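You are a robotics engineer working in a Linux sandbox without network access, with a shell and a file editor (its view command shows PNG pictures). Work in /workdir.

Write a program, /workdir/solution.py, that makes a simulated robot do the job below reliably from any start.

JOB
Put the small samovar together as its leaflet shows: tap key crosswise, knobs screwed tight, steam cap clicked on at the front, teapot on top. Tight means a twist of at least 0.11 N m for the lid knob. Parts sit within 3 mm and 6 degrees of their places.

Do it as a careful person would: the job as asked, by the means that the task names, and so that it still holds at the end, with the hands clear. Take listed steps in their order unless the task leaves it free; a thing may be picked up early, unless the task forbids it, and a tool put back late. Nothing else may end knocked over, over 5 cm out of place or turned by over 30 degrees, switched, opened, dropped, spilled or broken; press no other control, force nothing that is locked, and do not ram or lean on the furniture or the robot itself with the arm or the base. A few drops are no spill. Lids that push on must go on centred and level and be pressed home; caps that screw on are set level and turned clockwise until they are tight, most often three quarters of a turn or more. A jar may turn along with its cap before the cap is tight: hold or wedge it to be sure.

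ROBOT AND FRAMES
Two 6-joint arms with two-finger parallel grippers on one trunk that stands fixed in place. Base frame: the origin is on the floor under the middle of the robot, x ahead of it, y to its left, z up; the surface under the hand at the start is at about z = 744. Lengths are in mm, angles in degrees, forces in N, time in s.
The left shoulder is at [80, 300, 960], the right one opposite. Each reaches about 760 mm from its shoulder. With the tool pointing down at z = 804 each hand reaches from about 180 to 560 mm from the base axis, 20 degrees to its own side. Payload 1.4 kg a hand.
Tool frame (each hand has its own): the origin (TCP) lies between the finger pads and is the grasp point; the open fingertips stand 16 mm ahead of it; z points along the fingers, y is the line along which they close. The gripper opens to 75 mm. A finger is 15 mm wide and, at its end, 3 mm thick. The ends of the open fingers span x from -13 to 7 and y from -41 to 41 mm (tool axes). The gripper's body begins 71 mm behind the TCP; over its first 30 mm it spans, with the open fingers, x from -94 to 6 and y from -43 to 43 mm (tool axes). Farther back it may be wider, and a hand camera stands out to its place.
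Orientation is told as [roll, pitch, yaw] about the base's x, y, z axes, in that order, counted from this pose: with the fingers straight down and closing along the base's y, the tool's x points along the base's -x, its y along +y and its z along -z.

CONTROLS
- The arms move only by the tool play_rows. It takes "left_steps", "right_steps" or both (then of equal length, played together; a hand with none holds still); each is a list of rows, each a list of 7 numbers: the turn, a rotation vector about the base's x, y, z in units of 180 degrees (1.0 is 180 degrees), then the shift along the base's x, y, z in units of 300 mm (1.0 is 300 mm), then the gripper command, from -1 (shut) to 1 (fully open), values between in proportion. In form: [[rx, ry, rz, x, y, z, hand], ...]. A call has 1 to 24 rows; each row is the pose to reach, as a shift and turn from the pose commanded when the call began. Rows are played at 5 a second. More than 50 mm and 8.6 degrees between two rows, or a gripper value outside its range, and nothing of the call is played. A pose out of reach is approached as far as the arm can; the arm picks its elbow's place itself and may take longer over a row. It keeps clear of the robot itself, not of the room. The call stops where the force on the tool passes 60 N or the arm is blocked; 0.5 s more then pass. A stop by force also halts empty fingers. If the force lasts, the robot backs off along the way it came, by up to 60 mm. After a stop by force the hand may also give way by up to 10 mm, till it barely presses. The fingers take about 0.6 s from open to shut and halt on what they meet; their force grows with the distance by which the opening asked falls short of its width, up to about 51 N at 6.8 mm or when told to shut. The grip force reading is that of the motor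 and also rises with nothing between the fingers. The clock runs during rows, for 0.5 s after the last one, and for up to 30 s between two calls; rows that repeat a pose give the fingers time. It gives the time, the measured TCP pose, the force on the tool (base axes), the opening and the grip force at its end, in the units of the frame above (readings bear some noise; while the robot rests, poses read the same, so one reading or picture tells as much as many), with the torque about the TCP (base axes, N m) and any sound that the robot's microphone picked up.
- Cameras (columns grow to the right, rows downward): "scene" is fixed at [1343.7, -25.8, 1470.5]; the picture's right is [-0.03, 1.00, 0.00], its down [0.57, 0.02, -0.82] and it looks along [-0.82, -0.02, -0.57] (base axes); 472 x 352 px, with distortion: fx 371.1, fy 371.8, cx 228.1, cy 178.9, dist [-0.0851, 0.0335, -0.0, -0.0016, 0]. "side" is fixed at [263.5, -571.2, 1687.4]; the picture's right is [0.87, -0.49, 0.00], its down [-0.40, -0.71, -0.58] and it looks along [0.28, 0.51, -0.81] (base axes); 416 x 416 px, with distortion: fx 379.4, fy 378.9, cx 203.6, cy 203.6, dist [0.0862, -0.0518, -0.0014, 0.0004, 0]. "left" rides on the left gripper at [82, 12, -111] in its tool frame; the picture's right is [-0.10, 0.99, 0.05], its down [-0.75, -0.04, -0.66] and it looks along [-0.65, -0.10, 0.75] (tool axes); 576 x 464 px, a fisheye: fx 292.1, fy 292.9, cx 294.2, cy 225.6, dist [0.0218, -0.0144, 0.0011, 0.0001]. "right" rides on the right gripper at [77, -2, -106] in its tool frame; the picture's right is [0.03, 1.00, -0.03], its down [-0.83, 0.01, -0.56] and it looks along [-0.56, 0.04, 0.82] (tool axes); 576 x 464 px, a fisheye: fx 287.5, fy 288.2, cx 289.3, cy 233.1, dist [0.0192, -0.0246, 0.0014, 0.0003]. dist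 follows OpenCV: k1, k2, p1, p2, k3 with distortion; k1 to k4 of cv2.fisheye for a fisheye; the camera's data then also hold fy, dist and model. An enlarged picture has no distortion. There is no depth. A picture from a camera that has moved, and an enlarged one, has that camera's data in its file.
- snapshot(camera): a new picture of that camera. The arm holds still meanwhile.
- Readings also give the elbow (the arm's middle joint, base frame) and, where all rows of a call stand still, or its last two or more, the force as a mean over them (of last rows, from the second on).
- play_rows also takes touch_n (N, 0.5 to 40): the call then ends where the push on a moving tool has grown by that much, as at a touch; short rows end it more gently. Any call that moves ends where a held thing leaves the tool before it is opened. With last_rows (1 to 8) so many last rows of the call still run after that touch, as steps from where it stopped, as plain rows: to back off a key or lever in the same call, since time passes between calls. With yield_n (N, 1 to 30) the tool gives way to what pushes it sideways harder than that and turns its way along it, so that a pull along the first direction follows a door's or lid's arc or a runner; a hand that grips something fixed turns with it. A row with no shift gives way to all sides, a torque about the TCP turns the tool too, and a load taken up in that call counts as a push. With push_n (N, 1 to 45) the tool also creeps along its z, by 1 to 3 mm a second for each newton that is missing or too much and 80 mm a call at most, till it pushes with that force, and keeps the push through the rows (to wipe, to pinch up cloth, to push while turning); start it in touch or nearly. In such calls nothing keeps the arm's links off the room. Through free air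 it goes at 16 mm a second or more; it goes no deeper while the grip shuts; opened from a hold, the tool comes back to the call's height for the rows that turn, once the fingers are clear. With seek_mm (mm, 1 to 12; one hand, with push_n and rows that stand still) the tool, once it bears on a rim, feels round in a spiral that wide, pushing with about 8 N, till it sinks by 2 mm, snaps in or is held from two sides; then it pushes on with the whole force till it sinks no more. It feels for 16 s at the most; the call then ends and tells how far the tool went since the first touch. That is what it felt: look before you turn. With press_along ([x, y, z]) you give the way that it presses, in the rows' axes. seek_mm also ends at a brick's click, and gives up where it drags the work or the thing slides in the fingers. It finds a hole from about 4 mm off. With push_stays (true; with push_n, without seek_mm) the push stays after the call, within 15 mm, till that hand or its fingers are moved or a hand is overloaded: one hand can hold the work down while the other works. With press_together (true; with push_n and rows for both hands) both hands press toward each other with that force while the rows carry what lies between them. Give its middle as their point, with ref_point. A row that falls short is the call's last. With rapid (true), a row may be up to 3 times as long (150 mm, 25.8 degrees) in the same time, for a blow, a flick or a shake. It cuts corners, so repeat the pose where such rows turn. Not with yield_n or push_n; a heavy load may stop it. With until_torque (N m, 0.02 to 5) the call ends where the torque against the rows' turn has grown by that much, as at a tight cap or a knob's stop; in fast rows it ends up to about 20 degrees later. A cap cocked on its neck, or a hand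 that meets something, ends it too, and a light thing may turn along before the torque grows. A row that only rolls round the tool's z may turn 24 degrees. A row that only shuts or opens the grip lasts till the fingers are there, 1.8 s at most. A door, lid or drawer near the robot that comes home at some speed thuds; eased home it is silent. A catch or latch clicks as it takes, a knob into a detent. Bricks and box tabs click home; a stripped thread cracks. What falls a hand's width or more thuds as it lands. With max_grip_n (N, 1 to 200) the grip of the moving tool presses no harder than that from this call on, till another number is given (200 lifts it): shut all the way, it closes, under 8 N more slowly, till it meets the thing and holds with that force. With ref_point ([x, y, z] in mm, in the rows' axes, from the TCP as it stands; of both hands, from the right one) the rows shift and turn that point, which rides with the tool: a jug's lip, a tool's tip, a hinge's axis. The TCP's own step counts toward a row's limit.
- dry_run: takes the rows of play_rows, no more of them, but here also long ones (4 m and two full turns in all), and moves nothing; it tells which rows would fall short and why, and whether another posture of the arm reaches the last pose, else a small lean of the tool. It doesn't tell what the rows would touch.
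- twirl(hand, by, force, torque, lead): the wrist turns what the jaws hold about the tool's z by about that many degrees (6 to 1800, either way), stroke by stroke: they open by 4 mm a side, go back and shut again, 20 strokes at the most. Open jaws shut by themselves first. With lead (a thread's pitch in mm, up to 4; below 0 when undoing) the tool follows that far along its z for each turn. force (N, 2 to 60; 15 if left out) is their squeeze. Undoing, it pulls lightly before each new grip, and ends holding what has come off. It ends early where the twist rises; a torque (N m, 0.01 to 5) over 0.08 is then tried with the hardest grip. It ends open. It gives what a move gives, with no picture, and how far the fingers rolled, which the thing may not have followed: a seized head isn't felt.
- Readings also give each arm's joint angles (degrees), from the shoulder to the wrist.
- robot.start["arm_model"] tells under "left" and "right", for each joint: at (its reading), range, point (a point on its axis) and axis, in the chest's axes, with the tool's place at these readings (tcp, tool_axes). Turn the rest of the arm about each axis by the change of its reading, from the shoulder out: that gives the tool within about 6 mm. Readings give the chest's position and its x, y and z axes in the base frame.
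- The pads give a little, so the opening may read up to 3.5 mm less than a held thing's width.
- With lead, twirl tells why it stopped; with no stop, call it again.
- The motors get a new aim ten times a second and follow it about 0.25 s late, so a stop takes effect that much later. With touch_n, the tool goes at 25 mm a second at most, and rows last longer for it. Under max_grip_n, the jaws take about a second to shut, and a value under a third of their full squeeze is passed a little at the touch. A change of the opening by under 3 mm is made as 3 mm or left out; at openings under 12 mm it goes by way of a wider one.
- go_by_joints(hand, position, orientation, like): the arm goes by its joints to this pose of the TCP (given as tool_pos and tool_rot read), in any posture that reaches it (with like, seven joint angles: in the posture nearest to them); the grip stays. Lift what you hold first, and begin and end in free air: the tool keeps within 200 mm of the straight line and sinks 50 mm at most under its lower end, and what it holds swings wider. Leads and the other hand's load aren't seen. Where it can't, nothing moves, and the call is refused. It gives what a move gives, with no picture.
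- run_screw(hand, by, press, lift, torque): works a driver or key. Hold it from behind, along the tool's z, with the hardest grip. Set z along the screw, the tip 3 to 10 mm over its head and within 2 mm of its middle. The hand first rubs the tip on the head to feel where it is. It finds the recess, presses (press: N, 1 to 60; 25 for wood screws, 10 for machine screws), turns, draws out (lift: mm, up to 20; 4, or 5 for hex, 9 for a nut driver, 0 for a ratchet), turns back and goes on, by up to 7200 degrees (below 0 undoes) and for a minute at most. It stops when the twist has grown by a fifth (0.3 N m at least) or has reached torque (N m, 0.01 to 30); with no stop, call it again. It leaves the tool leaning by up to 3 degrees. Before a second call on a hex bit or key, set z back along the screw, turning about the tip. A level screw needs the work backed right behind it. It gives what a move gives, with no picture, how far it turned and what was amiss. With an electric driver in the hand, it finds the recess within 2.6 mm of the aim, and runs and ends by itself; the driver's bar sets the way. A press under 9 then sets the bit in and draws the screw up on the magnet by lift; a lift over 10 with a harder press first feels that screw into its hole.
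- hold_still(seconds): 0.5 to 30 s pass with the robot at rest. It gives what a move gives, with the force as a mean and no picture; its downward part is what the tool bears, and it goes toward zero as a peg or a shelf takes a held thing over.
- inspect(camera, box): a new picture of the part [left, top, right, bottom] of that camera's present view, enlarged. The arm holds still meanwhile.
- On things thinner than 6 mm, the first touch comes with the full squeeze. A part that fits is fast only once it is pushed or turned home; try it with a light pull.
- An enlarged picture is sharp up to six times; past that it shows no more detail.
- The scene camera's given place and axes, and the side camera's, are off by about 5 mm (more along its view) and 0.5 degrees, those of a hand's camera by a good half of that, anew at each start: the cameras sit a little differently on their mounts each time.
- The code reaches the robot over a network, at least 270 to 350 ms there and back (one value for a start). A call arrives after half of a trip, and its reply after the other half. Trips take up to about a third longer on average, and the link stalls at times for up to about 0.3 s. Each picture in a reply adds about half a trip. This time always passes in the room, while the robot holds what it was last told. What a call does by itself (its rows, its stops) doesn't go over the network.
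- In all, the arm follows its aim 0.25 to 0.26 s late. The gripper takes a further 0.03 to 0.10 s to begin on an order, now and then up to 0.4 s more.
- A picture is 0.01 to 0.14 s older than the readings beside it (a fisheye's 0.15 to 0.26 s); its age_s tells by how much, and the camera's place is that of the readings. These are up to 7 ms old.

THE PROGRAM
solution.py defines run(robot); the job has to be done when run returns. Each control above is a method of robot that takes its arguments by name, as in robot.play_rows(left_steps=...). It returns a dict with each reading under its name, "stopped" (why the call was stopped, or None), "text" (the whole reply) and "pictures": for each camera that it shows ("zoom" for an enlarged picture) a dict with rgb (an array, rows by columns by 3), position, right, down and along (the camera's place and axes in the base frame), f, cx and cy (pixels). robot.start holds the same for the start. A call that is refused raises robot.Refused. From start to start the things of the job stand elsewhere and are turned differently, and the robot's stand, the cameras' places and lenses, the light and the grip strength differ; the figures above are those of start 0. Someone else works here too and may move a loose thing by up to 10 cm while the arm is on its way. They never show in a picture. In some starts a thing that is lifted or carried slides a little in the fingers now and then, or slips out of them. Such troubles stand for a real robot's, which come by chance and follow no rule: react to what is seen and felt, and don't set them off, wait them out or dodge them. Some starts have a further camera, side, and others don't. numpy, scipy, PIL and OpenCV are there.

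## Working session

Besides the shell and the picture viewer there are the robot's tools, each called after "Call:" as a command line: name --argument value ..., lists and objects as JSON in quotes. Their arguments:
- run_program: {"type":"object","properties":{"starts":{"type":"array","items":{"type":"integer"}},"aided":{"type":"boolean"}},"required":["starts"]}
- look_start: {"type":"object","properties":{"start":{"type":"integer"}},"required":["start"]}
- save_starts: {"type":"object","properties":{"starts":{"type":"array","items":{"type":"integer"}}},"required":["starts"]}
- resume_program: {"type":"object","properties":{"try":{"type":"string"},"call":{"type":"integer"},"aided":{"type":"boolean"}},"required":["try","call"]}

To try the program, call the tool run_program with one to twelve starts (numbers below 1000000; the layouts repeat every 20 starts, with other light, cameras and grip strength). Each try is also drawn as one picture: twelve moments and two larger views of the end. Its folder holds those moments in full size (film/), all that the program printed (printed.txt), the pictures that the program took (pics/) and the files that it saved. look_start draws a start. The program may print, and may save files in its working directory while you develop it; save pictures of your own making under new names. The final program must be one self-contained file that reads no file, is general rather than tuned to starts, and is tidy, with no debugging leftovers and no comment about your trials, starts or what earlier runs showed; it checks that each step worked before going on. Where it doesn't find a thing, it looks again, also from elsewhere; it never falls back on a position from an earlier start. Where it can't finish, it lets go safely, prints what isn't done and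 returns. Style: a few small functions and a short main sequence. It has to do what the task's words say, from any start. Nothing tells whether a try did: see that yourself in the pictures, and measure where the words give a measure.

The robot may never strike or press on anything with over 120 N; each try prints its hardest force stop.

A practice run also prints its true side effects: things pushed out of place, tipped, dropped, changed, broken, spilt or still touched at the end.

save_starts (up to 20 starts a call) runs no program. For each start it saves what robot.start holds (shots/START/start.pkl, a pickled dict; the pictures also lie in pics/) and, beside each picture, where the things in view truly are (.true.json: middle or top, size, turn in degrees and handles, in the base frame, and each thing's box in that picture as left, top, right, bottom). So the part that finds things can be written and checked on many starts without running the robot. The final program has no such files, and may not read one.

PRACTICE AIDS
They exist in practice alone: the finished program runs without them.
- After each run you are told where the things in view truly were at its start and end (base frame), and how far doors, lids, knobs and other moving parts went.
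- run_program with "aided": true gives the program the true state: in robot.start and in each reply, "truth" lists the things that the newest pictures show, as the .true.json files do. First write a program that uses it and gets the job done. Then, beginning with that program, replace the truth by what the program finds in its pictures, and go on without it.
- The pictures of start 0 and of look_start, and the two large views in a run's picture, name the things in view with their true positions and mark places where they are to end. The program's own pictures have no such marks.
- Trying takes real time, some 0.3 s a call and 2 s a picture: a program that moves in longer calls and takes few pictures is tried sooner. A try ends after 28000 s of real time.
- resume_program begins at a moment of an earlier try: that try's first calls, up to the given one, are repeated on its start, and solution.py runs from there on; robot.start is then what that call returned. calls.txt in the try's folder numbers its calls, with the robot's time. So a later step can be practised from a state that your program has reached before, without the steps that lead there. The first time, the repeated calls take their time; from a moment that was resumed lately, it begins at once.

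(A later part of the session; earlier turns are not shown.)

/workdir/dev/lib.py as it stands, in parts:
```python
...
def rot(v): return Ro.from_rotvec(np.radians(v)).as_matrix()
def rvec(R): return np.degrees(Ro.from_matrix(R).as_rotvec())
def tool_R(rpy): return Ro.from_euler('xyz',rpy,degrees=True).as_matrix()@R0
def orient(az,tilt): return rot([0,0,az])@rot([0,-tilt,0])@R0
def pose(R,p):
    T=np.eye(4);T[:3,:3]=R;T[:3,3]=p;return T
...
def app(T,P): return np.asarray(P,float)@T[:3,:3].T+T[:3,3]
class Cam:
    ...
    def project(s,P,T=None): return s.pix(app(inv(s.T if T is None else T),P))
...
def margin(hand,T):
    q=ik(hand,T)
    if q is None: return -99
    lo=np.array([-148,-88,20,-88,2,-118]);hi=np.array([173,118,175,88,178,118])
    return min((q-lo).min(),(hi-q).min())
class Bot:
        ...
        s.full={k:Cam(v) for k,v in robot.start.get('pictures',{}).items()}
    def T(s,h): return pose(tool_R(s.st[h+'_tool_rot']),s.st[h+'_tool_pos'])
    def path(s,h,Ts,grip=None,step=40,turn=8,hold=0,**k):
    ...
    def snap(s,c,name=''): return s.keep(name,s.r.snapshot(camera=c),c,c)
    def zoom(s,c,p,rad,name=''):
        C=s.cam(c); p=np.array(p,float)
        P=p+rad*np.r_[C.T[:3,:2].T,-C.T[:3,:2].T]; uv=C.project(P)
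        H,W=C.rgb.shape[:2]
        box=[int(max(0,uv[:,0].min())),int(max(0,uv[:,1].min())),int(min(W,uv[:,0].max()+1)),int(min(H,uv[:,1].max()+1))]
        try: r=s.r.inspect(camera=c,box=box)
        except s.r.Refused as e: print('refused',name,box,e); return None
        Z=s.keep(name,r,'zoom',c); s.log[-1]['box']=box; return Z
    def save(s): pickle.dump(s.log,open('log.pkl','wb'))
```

View /tmp/o.png

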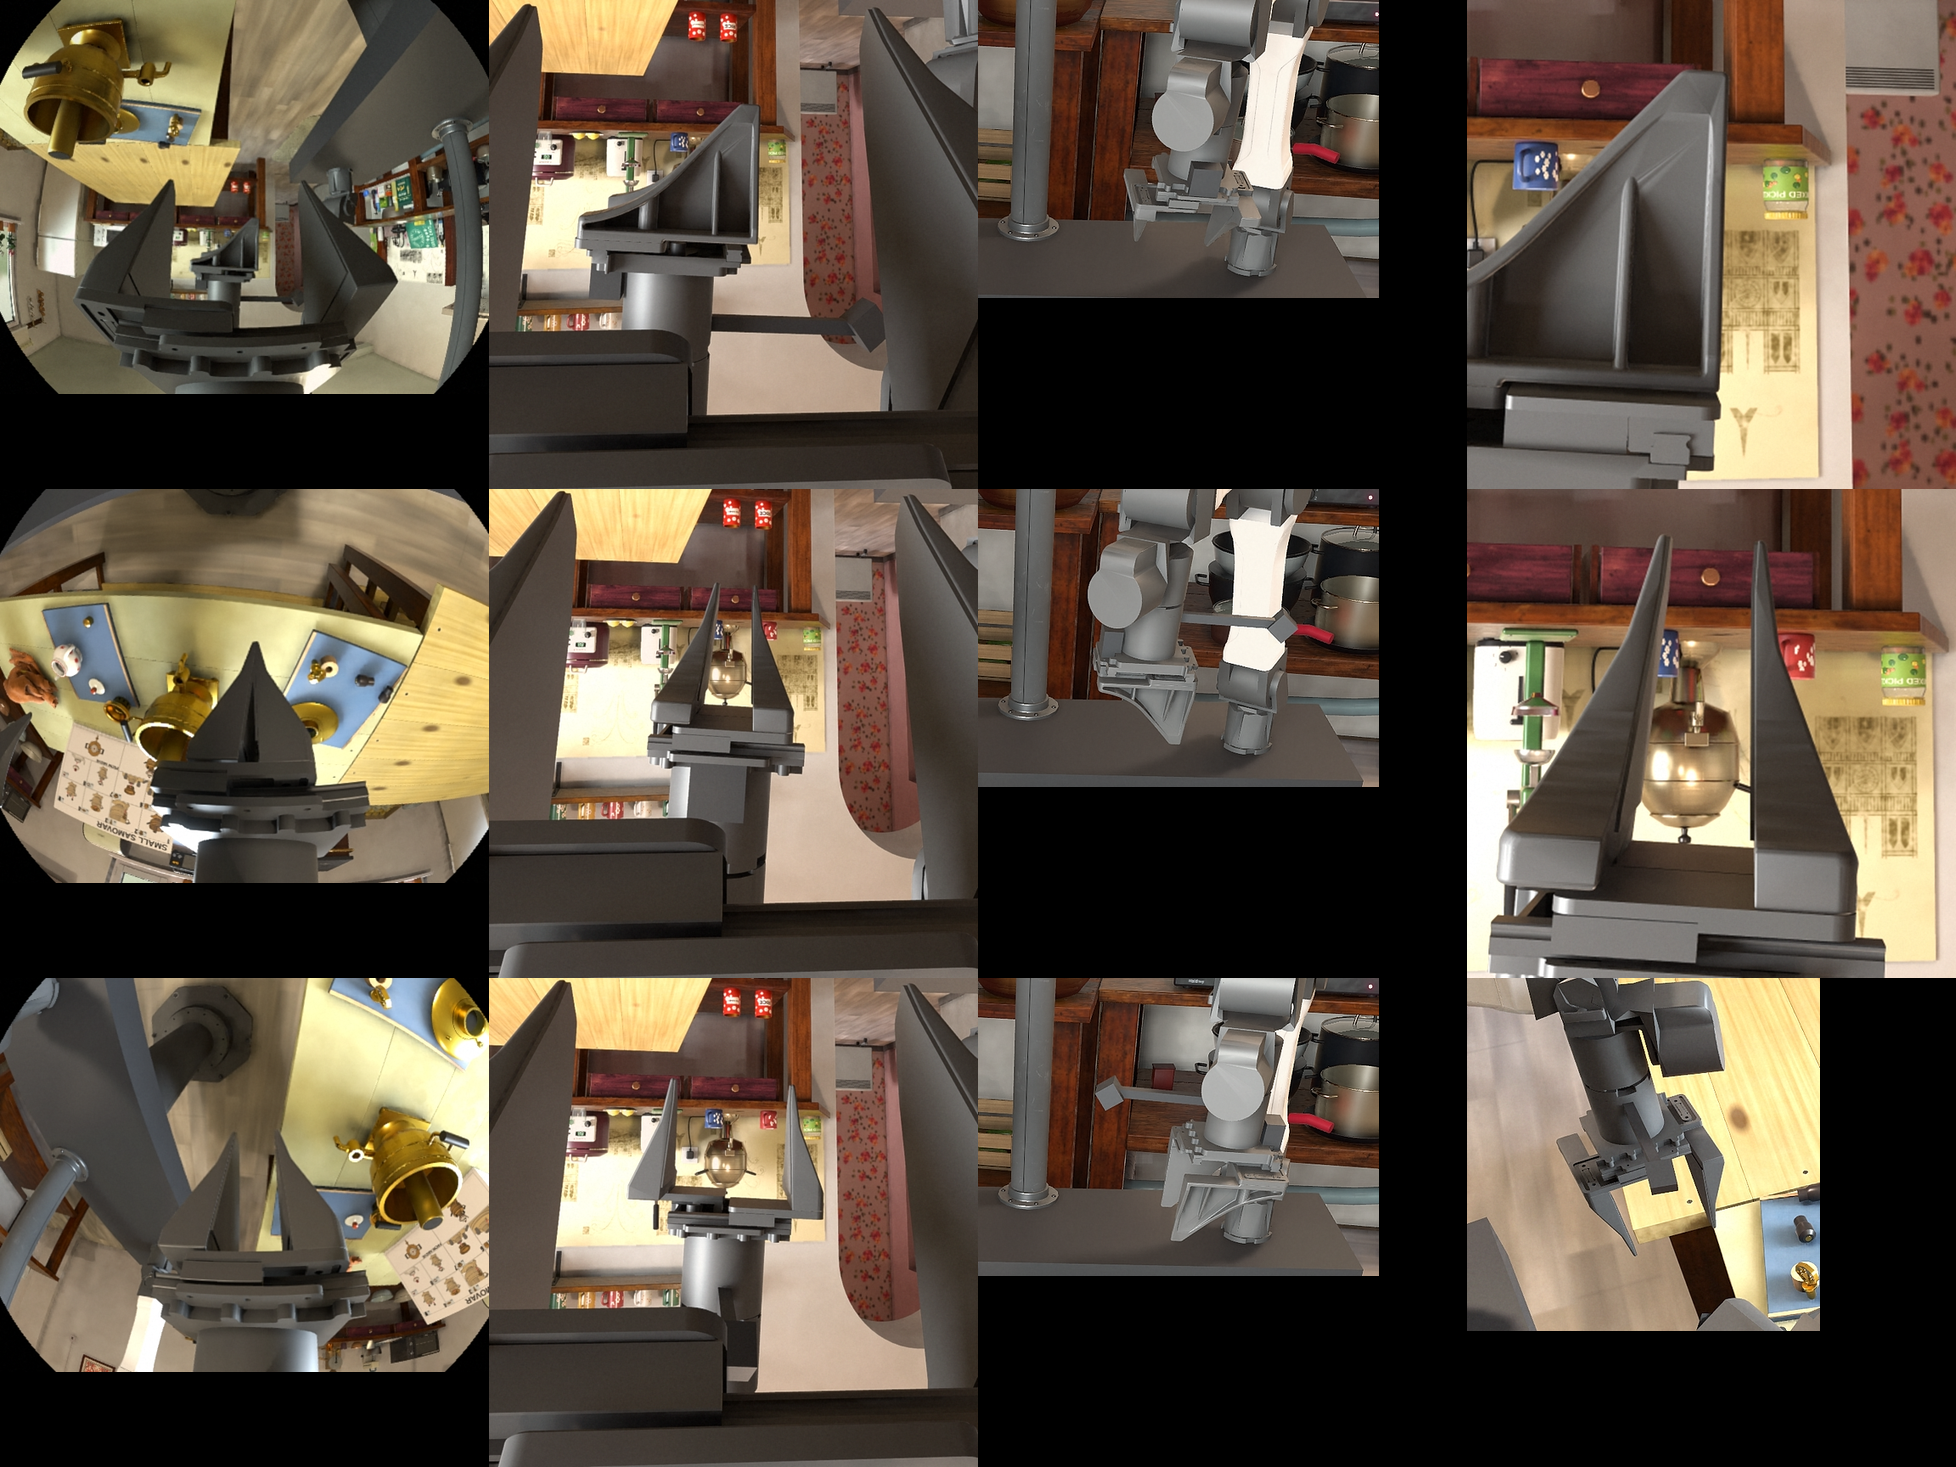

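```bash
cd /workdir; cat > dev/vis.py <<'E'
import sys; sys.path.insert(0,'/workdir/dev')
from lib import *
from PIL import Image
def rectify(C,O,ex,ey,xr,yr,sc,grid=10,T=None):
    xs=np.arange(xr[0],xr[1],1/sc); ys=np.arange(yr[1],yr[0],-1/sc)
    X,Y=np.meshgrid(xs,ys); P=np.array(O)+X[...,None]*np.array(ex)+Y[...,None]*np.array(ey)
    uv=C.project(P,T).astype(np.float32)
    im=cv2.remap(C.rgb,uv[...,0],uv[...,1],cv2.INTER_CUBIC).copy()
    if grid:
        ov=im.copy()
        for x in range(int(np.ceil(xr[0]/grid))*grid,int(xr[1]),grid):
            u=int(round((x-xr[0])*sc)); cv2.line(ov,(u,0),(u,im.shape[0]),(0,255,255),1); cv2.putText(im,str(x),(u+1,10),0,.35,(255,0,0));cv2.putText(ov,str(x),(u+1,10),0,.35,(255,0,0))
        for y in range(int(np.ceil(yr[0]/grid))*grid,int(yr[1]),grid):
            v=int(round((yr[1]-y)*sc)); cv2.line(ov,(0,v),(im.shape[1],v),(0,255,255),1); cv2.putText(im,str(y),(0,v-1),0,.35,(255,0,0));cv2.putText(ov,str(y),(0,v-1),0,.35,(255,0,0))
        im=cv2.addWeighted(im,.65,ov,.35,0)
    return im
def tile(ims,out,cols=3,scale=1):
    ims=[cv2.resize(i,None,fx=scale,fy=scale,interpolation=cv2.INTER_AREA if scale<1 else cv2.INTER_CUBIC) if scale!=1 else i for i in ims]
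    W=max(i.shape[1] for i in ims);H=max(i.shape[0] for i in ims);rows=(len(ims)+cols-1)//cols
    M=np.zeros((H*rows,W*cols,3),np.uint8)
    for k,i in enumerate(ims): M[k//cols*H:k//cols*H+i.shape[0],k%cols*W:k%cols*W+i.shape[1]]=i
    Image.fromarray(M).save(out,quality=92)
def load(run):
    import glob
    return pickle.load(open(glob.glob(f'/workdir/runs/{run}*/log.pkl')[0],'rb'))
def toolT(e,h): return pose(tool_R(e['st'][h+'_tool_rot']),e['st'][h+'_tool_pos'])
E
cat > /tmp/a.py <<'E'
import sys; sys.path.insert(0,'/workdir/dev')
from vis import *
L={e['name']:e for e in load('006')}
o=[]
for n,ax,off in (('g0',0,-38),('g2',0,-2),('g5',1,-3),('g6',1,6)):
    e=L[n];T=toolT(e,'left');C=Cam(e['pic'])
    big=n in('g0','g6')
    o.append(rectify(C,T[:3,3]+off*T[:3,1-ax],T[:3,ax],-T[:3,2],(-110,110) if big else (-70,40) if ax==0 else (-55,55),(-30,160) if big else (-25,70),3.5 if big else 7))
    print(e['st']['left_opening'])
tile(o,'/tmp/o.png',2)
E
python3 /tmp/a.py
cat > solution.py <<'E'
import sys; sys.path.insert(0,'/workdir/dev')
from lib import *
PTS=np.array([[x,y,z] for x,y,z in [(7,-41,16),(7,41,16),(-13,-41,16),(-13,41,16),(-94,-55,-60),(-94,55,-60),(6,-55,-60),(6,55,-60),(-45,-50,-30),(-45,50,-30),(100,0,-110),(85,0,-95),(85,15,-110),(85,-15,-110),(40,0,-110),(-44,0,-160),(-80,0,-160),(-10,0,-160)]],float)
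def run(robot):
    b=Bot(robot); tr={}
    for t in b.truth: tr.setdefault(t['name'],[]).append(t)
    S=tr['small samovar'][0]; z0=S['foot_top_z'][0]; a=np.radians(S['yaw']-90); fr=np.array([np.cos(a),np.sin(a),0])
    ax=np.array(S['centre'])-32*fr
    def clear(T):
        P=app(T,PTS)
        return (P[:,2]>z0+75).all() and not((np.hypot(*(P[:,:2]-ax[:2]).T)<150)&(P[:,2]<z0+235)).any() and (P[:,0]<640).all()
    def view(h,p,rad,name,az,tilt,dist):
        R=orient(az,tilt); m=b.mount[h][:3,3]; d=np.array([12,0,0])-m; d/=np.linalg.norm(d)
        for D in (dist,dist+30,dist+60,dist+100):
            T=pose(R,np.array(p)-R@(m+d*D))
            if margin(h,T)>3 and clear(T): break
        else: print('skip',name,az,tilt); return
        A=b.T(h); up=max(A[2,3],T[2,3])
        mid=pose(A[:3,:3]@rot(rvec(A[:3,:3].T@R)/2),(A[:3,3]+T[:3,3])/2)
        if not clear(mid): mid[2,3]=z0+270
        b.path(h,[mid,T]); b.zoom(h,p,rad,name)
    for h,names in (('left',['lid knob','tap key','small samovar lid']),('right',['steam cap','spotted teapot','spotted teapot lid','samovar crown'])):
        for n in names:
            for t in tr[n]:
                rad=max(t['size'])*.62+3
                for az,tilt in ((-50,25),(0,42),(50,25),(0,-15)):
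                    view(h,t['centre'],rad,n,az,tilt,220)
        sg=1 if h=='left' else -1
        b.path(h,[pose(orient(0,20),[320,250*sg,1030])])
        for az,tilt,D in ((-70*sg,35,330),(-30*sg,40,330),(-40*sg,0,330)):
            view(h,[*ax[:2],z0+100],135,'samovar',az,tilt,D)
            b.zoom(h,[*(ax+100*fr)[:2],z0+70],50,'tap'); b.snap(h,'full')
        b.path(h,[pose(orient(0,0),[250,420*sg,1020])])
    for c in ('scene','side'):
        b.zoom(c,[*ax[:2],z0+100],135,'samovar')
    b.save()
E
```

```text
75.0
0.0
22.1
75.0
```

View /tmp/o.png

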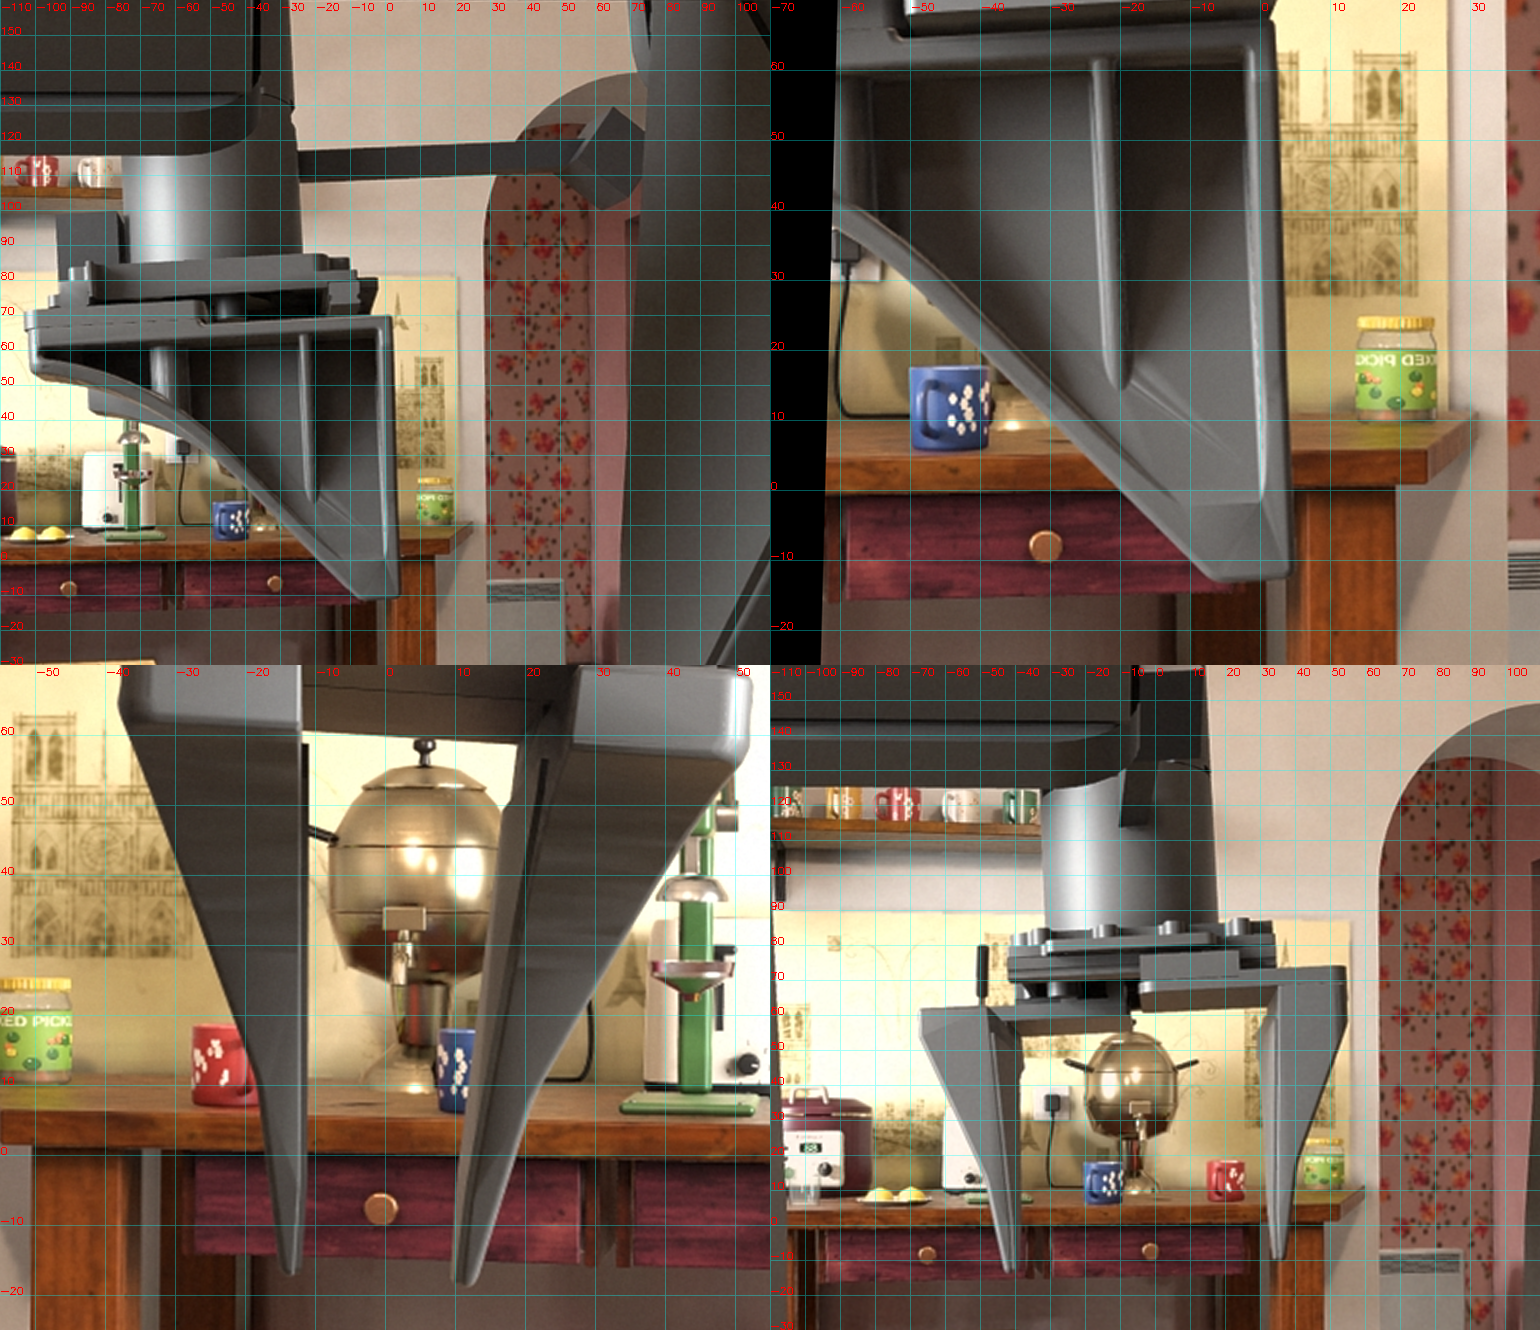

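Call:
run_program --starts '[7,13,1]' --aided true

```text
start 7: the program ran to its end; ended at 69 s after 54 calls; force stops 0; side effects: none; picture: runs/007_start7/film.png
truly, at the start (base frame, mm): small samovar middle [367.0, -39.0, 843.0], turned -79.0 degrees; tap key middle [324.0, 175.0, 781.0], turned 24.0 degrees; small samovar lid middle [478.0, 247.0, 768.0], turned -15.0 degrees; samovar crown middle [479.0, -227.0, 771.0], turned -111.0 degrees; spotted teapot middle [355.0, -268.0, 782.0], turned -103.0 degrees; spotted teapot lid middle [498.0, -299.0, 767.0], turned -90.0 degrees; lid knob middle [329.0, 312.0, 764.0], turned -44.0 degrees; lid knob middle [308.0, 262.0, 770.0], turned 151.0 degrees; steam cap middle [317.0, -190.0, 762.0], turned 83.0 degrees; teapot board middle [389.0, -263.0, 749.0], turned -89.0 degrees; orange t-shirt middle [453.0, -548.0, 775.0], its own corners (two of the hem, then the upper outer ends) [[460.0, -627.0, 745.0], [450.0, -556.0, 744.0], [551.0, -497.0, 744.0], [378.0, -605.0, 744.0]], the middle of its top edge [474.0, -464.0, 748.0], 21% lying open; samovar leaflet middle [728.0, -192.0, 876.0], turned -102.0 degrees; samovar lid board middle [393.0, 258.0, 758.0], turned -89.0 degrees
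truly, at the end (base frame, mm): small samovar middle [367.0, -39.0, 843.0], turned -79.0 degrees; tap key middle [324.0, 175.0, 781.0], turned 24.0 degrees; small samovar lid middle [478.0, 247.0, 768.0], turned -15.0 degrees; samovar crown middle [479.0, -227.0, 771.0], turned -111.0 degrees; spotted teapot middle [355.0, -268.0, 782.0], turned -103.0 degrees; spotted teapot lid middle [498.0, -299.0, 767.0], turned -90.0 degrees; lid knob middle [329.0, 312.0, 764.0], turned -44.0 degrees; lid knob middle [308.0, 262.0, 770.0], turned 151.0 degrees; steam cap middle [317.0, -190.0, 762.0], turned 83.0 degrees; orange t-shirt middle [453.0, -548.0, 775.0], its own corners (two of the hem, then the upper outer ends) [[460.0, -627.0, 745.0], [450.0, -556.0, 744.0], [551.0, -497.0, 744.0], [378.0, -605.0, 744.0]], the middle of its top edge [474.0, -464.0, 748.0], 21% lying open; teapot board middle [389.0, -263.0, 749.0], turned -89.0 degrees; samovar lid board middle [393.0, 258.0, 758.0], turned -89.0 degrees
skip lid knob 0 42
skip lid knob 0 42
skip tap key 0 42
skip tap key 50 25
skip small samovar lid 0 42
skip small samovar lid 50 25
skip small samovar lid 0 -15
skip samovar -40 0
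skip steam cap -50 25
skip steam cap 0 42
skip steam cap 0 -15
skip spotted teapot -50 25
skip spotted teapot 0 42
skip spotted teapot lid -50 25
skip spotted teapot lid 0 42
skip spotted teapot lid 0 -15
skip samovar crown -50 25
skip samovar crown 0 42
skip samovar crown 0 -15
skip samovar 40 0

start 13: the program ran to its end; ended at 81 s after 60 calls; force stops 0; side effects: none; picture: runs/007_start13/film.png
truly, at the start (base frame, mm): small samovar middle [402.0, 95.0, 843.0], turned -97.0 degrees; tap key middle [300.0, 275.0, 781.0], turned 84.0 degrees; small samovar lid middle [496.0, 378.0, 768.0], turned 166.0 degrees; samovar crown middle [496.0, -115.0, 771.0], turned 99.0 degrees; spotted teapot middle [427.0, -165.0, 782.0], turned 143.0 degrees; spotted teapot lid middle [525.0, -187.0, 767.0], turned -113.0 degrees; lid knob middle [288.0, 442.0, 764.0], turned -171.0 degrees; lid knob middle [294.0, 359.0, 764.0], turned -154.0 degrees; steam cap middle [343.0, -96.0, 762.0], turned 175.0 degrees; teapot board middle [436.0, -153.0, 749.0], turned -82.0 degrees; orange t-shirt middle [522.0, -428.0, 775.0], its own corners (two of the hem, then the upper outer ends) [[535.0, -506.0, 745.0], [519.0, -435.0, 745.0], [615.0, -368.0, 744.0], [452.0, -491.0, 744.0]], the middle of its top edge [536.0, -342.0, 748.0], 21% lying open; samovar lid board middle [374.0, 373.0, 758.0], turned -79.0 degrees; samovar leaflet middle [755.0, -75.0, 876.0], turned -78.0 degrees
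truly, at the end (base frame, mm): small samovar middle [402.0, 95.0, 843.0], turned -97.0 degrees; tap key middle [300.0, 275.0, 781.0], turned 84.0 degrees; small samovar lid middle [496.0, 378.0, 768.0], turned 166.0 degrees; samovar crown middle [496.0, -115.0, 771.0], turned 99.0 degrees; spotted teapot middle [427.0, -165.0, 782.0], turned 143.0 degrees; spotted teapot lid middle [525.0, -187.0, 767.0], turned -113.0 degrees; lid knob middle [288.0, 442.0, 764.0], turned -171.0 degrees; lid knob middle [294.0, 359.0, 764.0], turned -154.0 degrees; steam cap middle [343.0, -96.0, 762.0], turned 175.0 degrees; samovar lid board middle [374.0, 373.0, 758.0], turned -79.0 degrees; orange t-shirt middle [522.0, -428.0, 775.0], its own corners (two of the hem, then the upper outer ends) [[535.0, -506.0, 745.0], [519.0, -435.0, 745.0], [615.0, -368.0, 744.0], [452.0, -491.0, 744.0]], the middle of its top edge [536.0, -342.0, 748.0], 21% lying open; teapot board middle [436.0, -153.0, 749.0], turned -82.0 degrees
skip lid knob 0 42
skip lid knob 0 42
skip tap key 0 42
skip small samovar lid 0 42
skip small samovar lid 50 25
skip small samovar lid 0 -15
skip samovar -40 0
skip steam cap -50 25
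skip steam cap 0 42
skip spotted teapot -50 25
skip spotted teapot lid -50 25
skip spotted teapot lid 0 42
skip spotted teapot lid 0 -15
skip samovar crown -50 25
skip samovar crown 0 42
skip samovar crown 0 -15
skip samovar 40 0

start 1: the program ran to its end; ended at 73 s after 58 calls; force stops 0; side effects: none; picture: runs/007_start1/film.png
truly, at the start (base frame, mm): small samovar middle [479.0, 29.0, 839.0], turned 84.0 degrees; tap key middle [393.0, 162.0, 756.0], turned 33.0 degrees; small samovar lid middle [517.0, 345.0, 764.0], turned 98.0 degrees; samovar crown middle [589.0, -146.0, 767.0], turned -173.0 degrees; spotted teapot middle [533.0, -260.0, 778.0], turned -140.0 degrees; spotted teapot lid middle [429.0, -231.0, 763.0], turned 178.0 degrees; lid knob middle [295.0, 301.0, 759.0], turned 115.0 degrees; lid knob middle [315.0, 277.0, 759.0], turned 37.0 degrees; steam cap middle [443.0, -164.0, 757.0], turned -134.0 degrees; teapot board middle [539.0, -211.0, 745.0], turned -80.0 degrees; samovar lid board middle [405.0, 286.0, 754.0], turned -69.0 degrees; orange t-shirt middle [674.0, -487.0, 771.0], its own corners (two of the hem, then the upper outer ends) [[698.0, -563.0, 740.0], [672.0, -495.0, 740.0], [758.0, -415.0, 740.0], [613.0, -559.0, 740.0]], the middle of its top edge [675.0, -401.0, 744.0], 21% lying open
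truly, at the end (base frame, mm): small samovar middle [479.0, 29.0, 839.0], turned 84.0 degrees; tap key middle [393.0, 162.0, 756.0], turned 33.0 degrees; small samovar lid middle [517.0, 345.0, 764.0], turned 98.0 degrees; samovar crown middle [589.0, -146.0, 767.0], turned -173.0 degrees; spotted teapot middle [533.0, -260.0, 778.0], turned -140.0 degrees; spotted teapot lid middle [429.0, -231.0, 763.0], turned 178.0 degrees; lid knob middle [295.0, 301.0, 759.0], turned 115.0 degrees; lid knob middle [315.0, 277.0, 759.0], turned 37.0 degrees; steam cap middle [443.0, -164.0, 757.0], turned -134.0 degrees; samovar lid board middle [405.0, 286.0, 754.0], turned -69.0 degrees; teapot board middle [539.0, -211.0, 745.0], turned -80.0 degrees
skip lid knob 0 42
skip lid knob 0 42
skip tap key 0 42
skip tap key 50 25
skip tap key 0 -15
skip small samovar lid 0 42
skip small samovar lid 0 -15
skip samovar -40 0
skip steam cap -50 25
skip steam cap 0 42
skip spotted teapot -50 25
skip spotted teapot 0 -15
skip spotted teapot lid -50 25
skip spotted teapot lid 0 42
skip samovar crown -50 25
skip samovar crown 0 42
skip samovar crown 0 -15
skip samovar 40 0
```

```bash
cd /workdir; ls -la --time-style=full-iso runs/00[789]*/{solution.py,log.pkl}; cat runs/00[789]*/printed.txt
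```

```text
-rw-r--r-- 1 agent agent 31867925 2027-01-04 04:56:39.295827544 +0000 runs/007_start1/log.pkl
-rw-r--r-- 1 agent agent     2099 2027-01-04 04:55:22.922536588 +0000 runs/007_start1/solution.py
-rw-r--r-- 1 agent agent 32876461 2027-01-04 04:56:48.079827914 +0000 runs/007_start13/log.pkl
-rw-r--r-- 1 agent agent     2099 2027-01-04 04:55:23.785089335 +0000 runs/007_start13/solution.py
-rw-r--r-- 1 agent agent 29872137 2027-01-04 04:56:36.963827445 +0000 runs/007_start7/log.pkl
-rw-r--r-- 1 agent agent     2099 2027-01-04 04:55:24.719428923 +0000 runs/007_start7/solution.py
skip lid knob 0 42
skip lid knob 0 42
skip tap key 0 42
skip tap key 50 25
skip tap key 0 -15
skip small samovar lid 0 42
skip small samovar lid 0 -15
skip samovar -40 0
skip steam cap -50 25
skip steam cap 0 42
skip spotted teapot -50 25
skip spotted teapot 0 -15
skip spotted teapot lid -50 25
skip spotted teapot lid 0 42
skip samovar crown -50 25
skip samovar crown 0 42
skip samovar crown 0 -15
skip samovar 40 0
skip lid knob 0 42
skip lid knob 0 42
skip tap key 0 42
skip small samovar lid 0 42
skip small samovar lid 50 25
skip small samovar lid 0 -15
skip samovar -40 0
skip steam cap -50 25
skip steam cap 0 42
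skip spotted teapot -50 25
skip spotted teapot lid -50 25
skip spotted teapot lid 0 42
skip spotted teapot lid 0 -15
skip samovar crown -50 25
skip samovar crown 0 42
skip samovar crown 0 -15
skip samovar 40 0
skip lid knob 0 42
skip lid knob 0 42
skip tap key 0 42
skip tap key 50 25
skip small samovar lid 0 42
skip small samovar lid 50 25
skip small samovar lid 0 -15
skip samovar -40 0
skip steam cap -50 25
skip steam cap 0 42
skip steam cap 0 -15
skip spotted teapot -50 25
skip spotted teapot 0 42
skip spotted teapot lid -50 25
skip spotted teapot lid 0 42
skip spotted teapot lid 0 -15
skip samovar crown -50 25
skip samovar crown 0 42
skip samovar crown 0 -15
skip samovar 40 0
```

```bash
cd /workdir; cat > /tmp/a.py <<'E'
import sys; sys.path.insert(0,'/workdir/dev')
from vis import *
L=load('007_start7')+load('007_start13')+load('007_start1/'[:-1]+'')[:0]+pickle.load(open('/workdir/runs/007_start1/log.pkl','rb'))
def sq(im): return cv2.resize(im,None,fx=380/max(im.shape),fy=380/max(im.shape),interpolation=cv2.INTER_AREA)
tile([sq(e['pic']['rgb']) for e in L if e['name'] in('lid knob','tap key')][:25],'/tmp/o.jpg',5)
tile([sq(e['pic']['rgb']) for e in L if e['name'] in('small samovar lid','steam cap','spotted teapot','spotted teapot lid','samovar crown')][:20],'/tmp/o2.jpg',5)
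tile([sq(e['pic']['rgb']) for e in L if e['name'] in('samovar','tap')][:20],'/tmp/o3.jpg',5)
E
python3 /tmp/a.py
```

```text
(no output)
```

View /tmp/o.jpg

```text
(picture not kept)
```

View /tmp/o2.jpg

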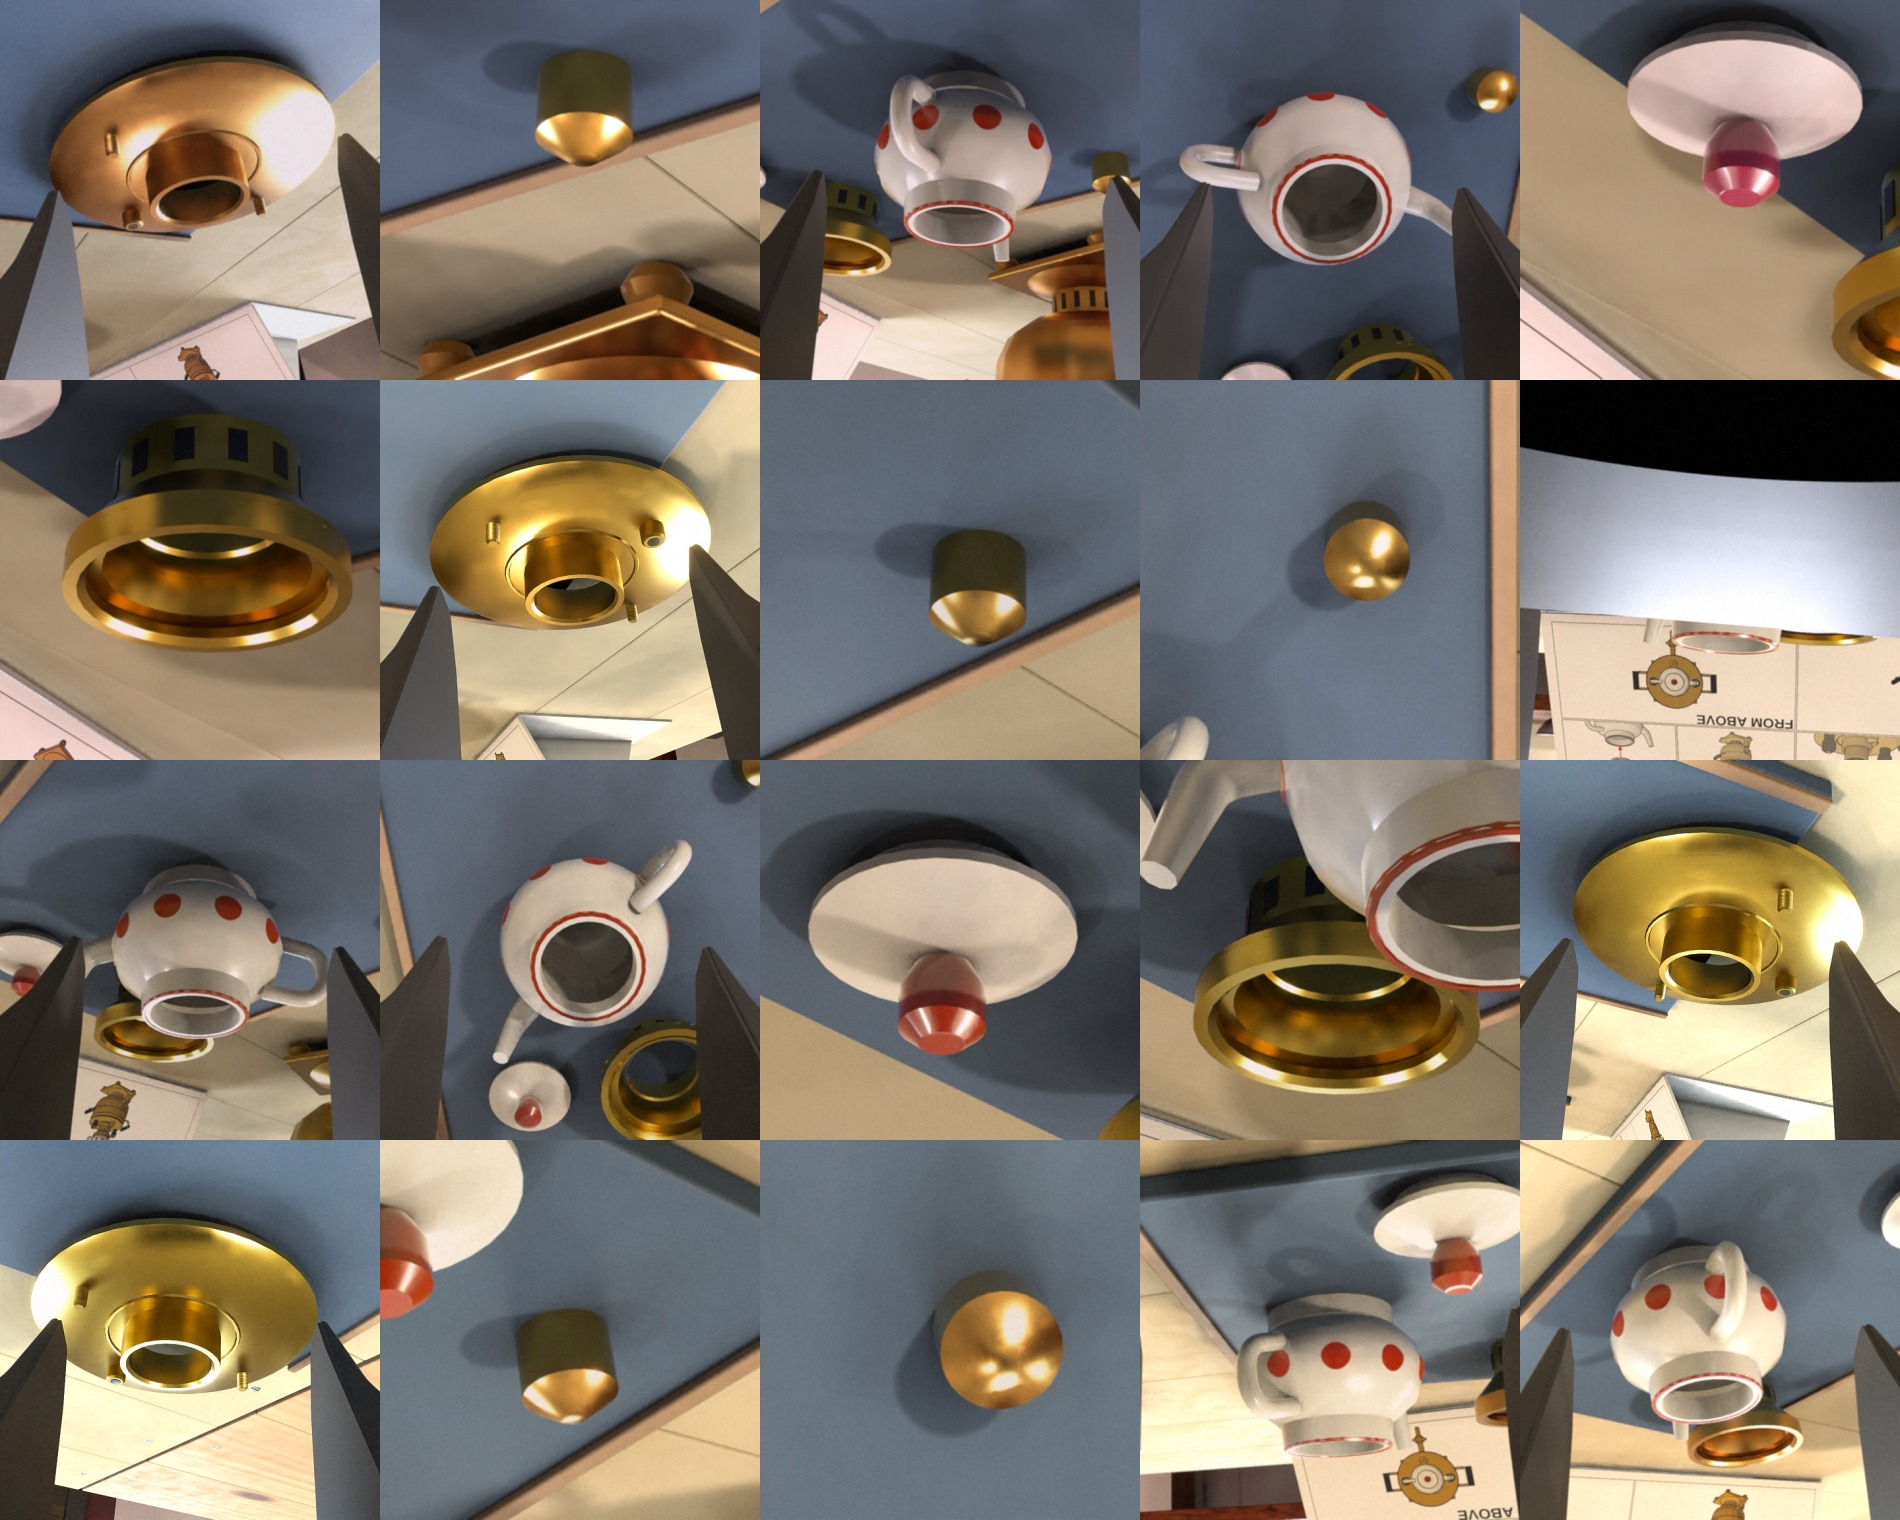

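View /tmp/o3.jpg

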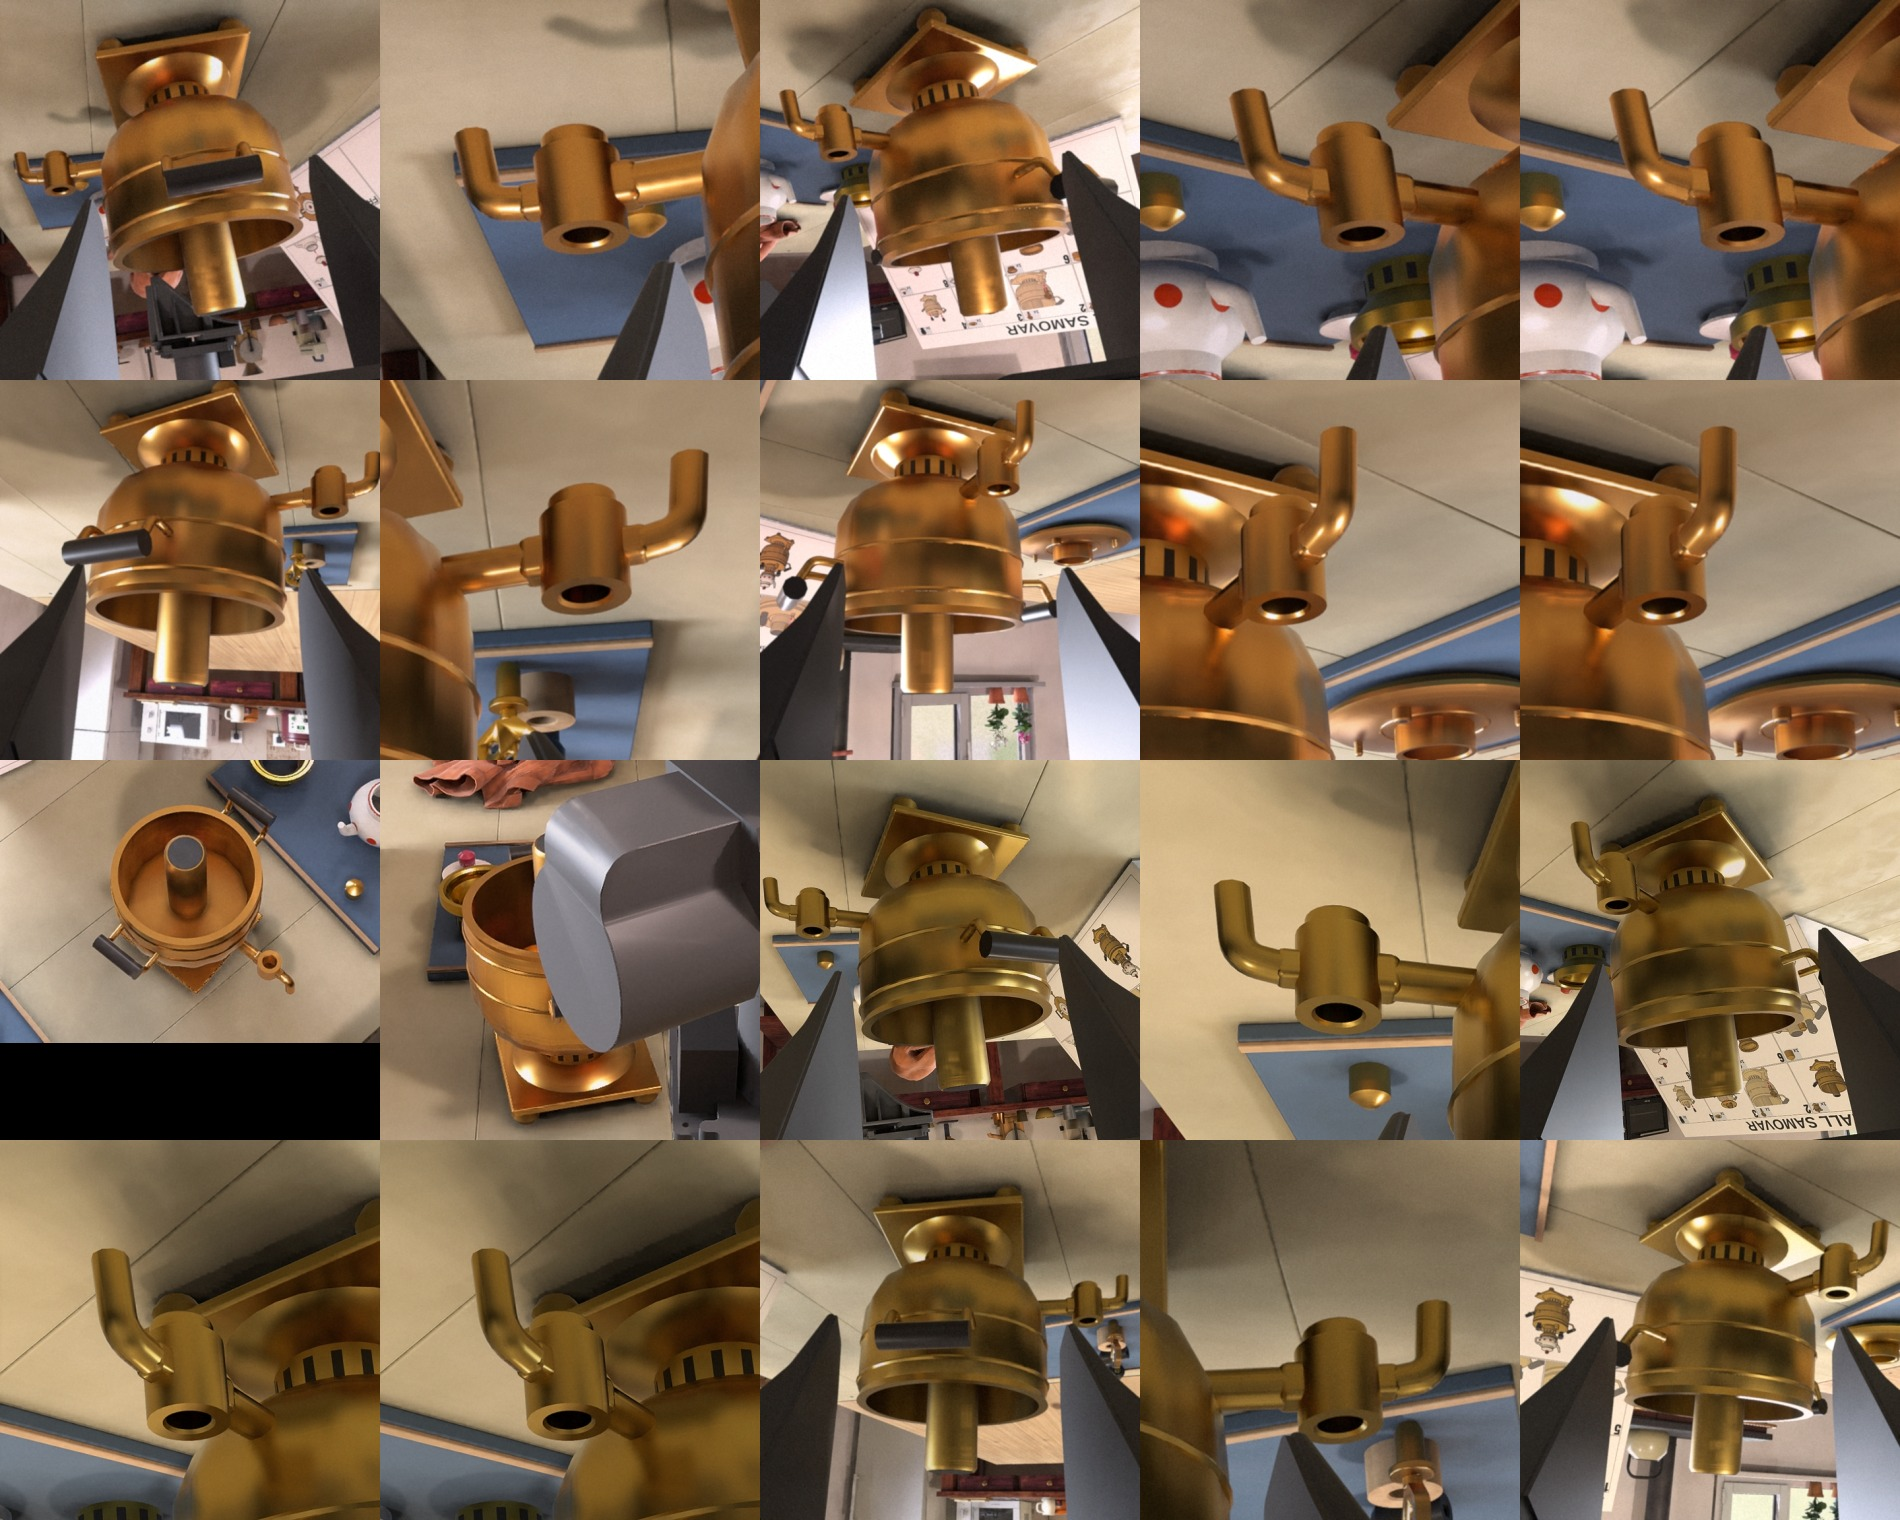

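Call:
save_starts --starts '[20,21,22,23,24,25,26,27,28,29,30,31,32,33,34,35,36,37,38,39]'

```text
shots/20: start.pkl, pics/000_scene.true.json, pics/000_right.true.json, pics/000_left.true.json, pics/000_side.true.json
shots/21: start.pkl, pics/000_scene.true.json, pics/000_right.true.json, pics/000_left.true.json, pics/000_side.true.json
shots/22: start.pkl, pics/000_scene.true.json, pics/000_right.true.json, pics/000_left.true.json, pics/000_side.true.json
shots/23: start.pkl, pics/000_scene.true.json, pics/000_right.true.json, pics/000_left.true.json, pics/000_side.true.json
shots/24: start.pkl, pics/000_scene.true.json, pics/000_right.true.json, pics/000_left.true.json, pics/000_side.true.json
shots/25: start.pkl, pics/000_scene.true.json, pics/000_right.true.json, pics/000_left.true.json, pics/000_side.true.json
shots/26: start.pkl, pics/000_scene.true.json, pics/000_right.true.json, pics/000_left.true.json, pics/000_side.true.json
shots/27: start.pkl, pics/000_scene.true.json, pics/000_right.true.json, pics/000_left.true.json, pics/000_side.true.json
shots/28: start.pkl, pics/000_scene.true.json, pics/000_right.true.json, pics/000_left.true.json, pics/000_side.true.json
shots/29: start.pkl, pics/000_scene.true.json, pics/000_right.true.json, pics/000_left.true.json, pics/000_side.true.json
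shots/30: start.pkl, pics/000_scene.true.json, pics/000_right.true.json, pics/000_left.true.json, pics/000_side.true.json
shots/31: start.pkl, pics/000_scene.true.json, pics/000_right.true.json, pics/000_left.true.json, pics/000_side.true.json
shots/32: start.pkl, pics/000_scene.true.json, pics/000_right.true.json, pics/000_left.true.json, pics/000_side.true.json
shots/33: start.pkl, pics/000_scene.true.json, pics/000_right.true.json, pics/000_left.true.json, pics/000_side.true.json
shots/34: start.pkl, pics/000_scene.true.json, pics/000_right.true.json, pics/000_left.true.json, pics/000_side.true.json
shots/35: start.pkl, pics/000_scene.true.json, pics/000_right.true.json, pics/000_left.true.json, pics/000_side.true.json
shots/36: start.pkl, pics/000_scene.true.json, pics/000_right.true.json, pics/000_left.true.json, pics/000_side.true.json
shots/37: start.pkl, pics/000_scene.true.json, pics/000_right.true.json, pics/000_left.true.json, pics/000_side.true.json
shots/38: start.pkl, pics/000_scene.true.json, pics/000_right.true.json, pics/000_left.true.json, pics/000_side.true.json
shots/39: start.pkl, pics/000_scene.true.json, pics/000_right.true.json, pics/000_left.true.json, pics/000_side.true.json
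```

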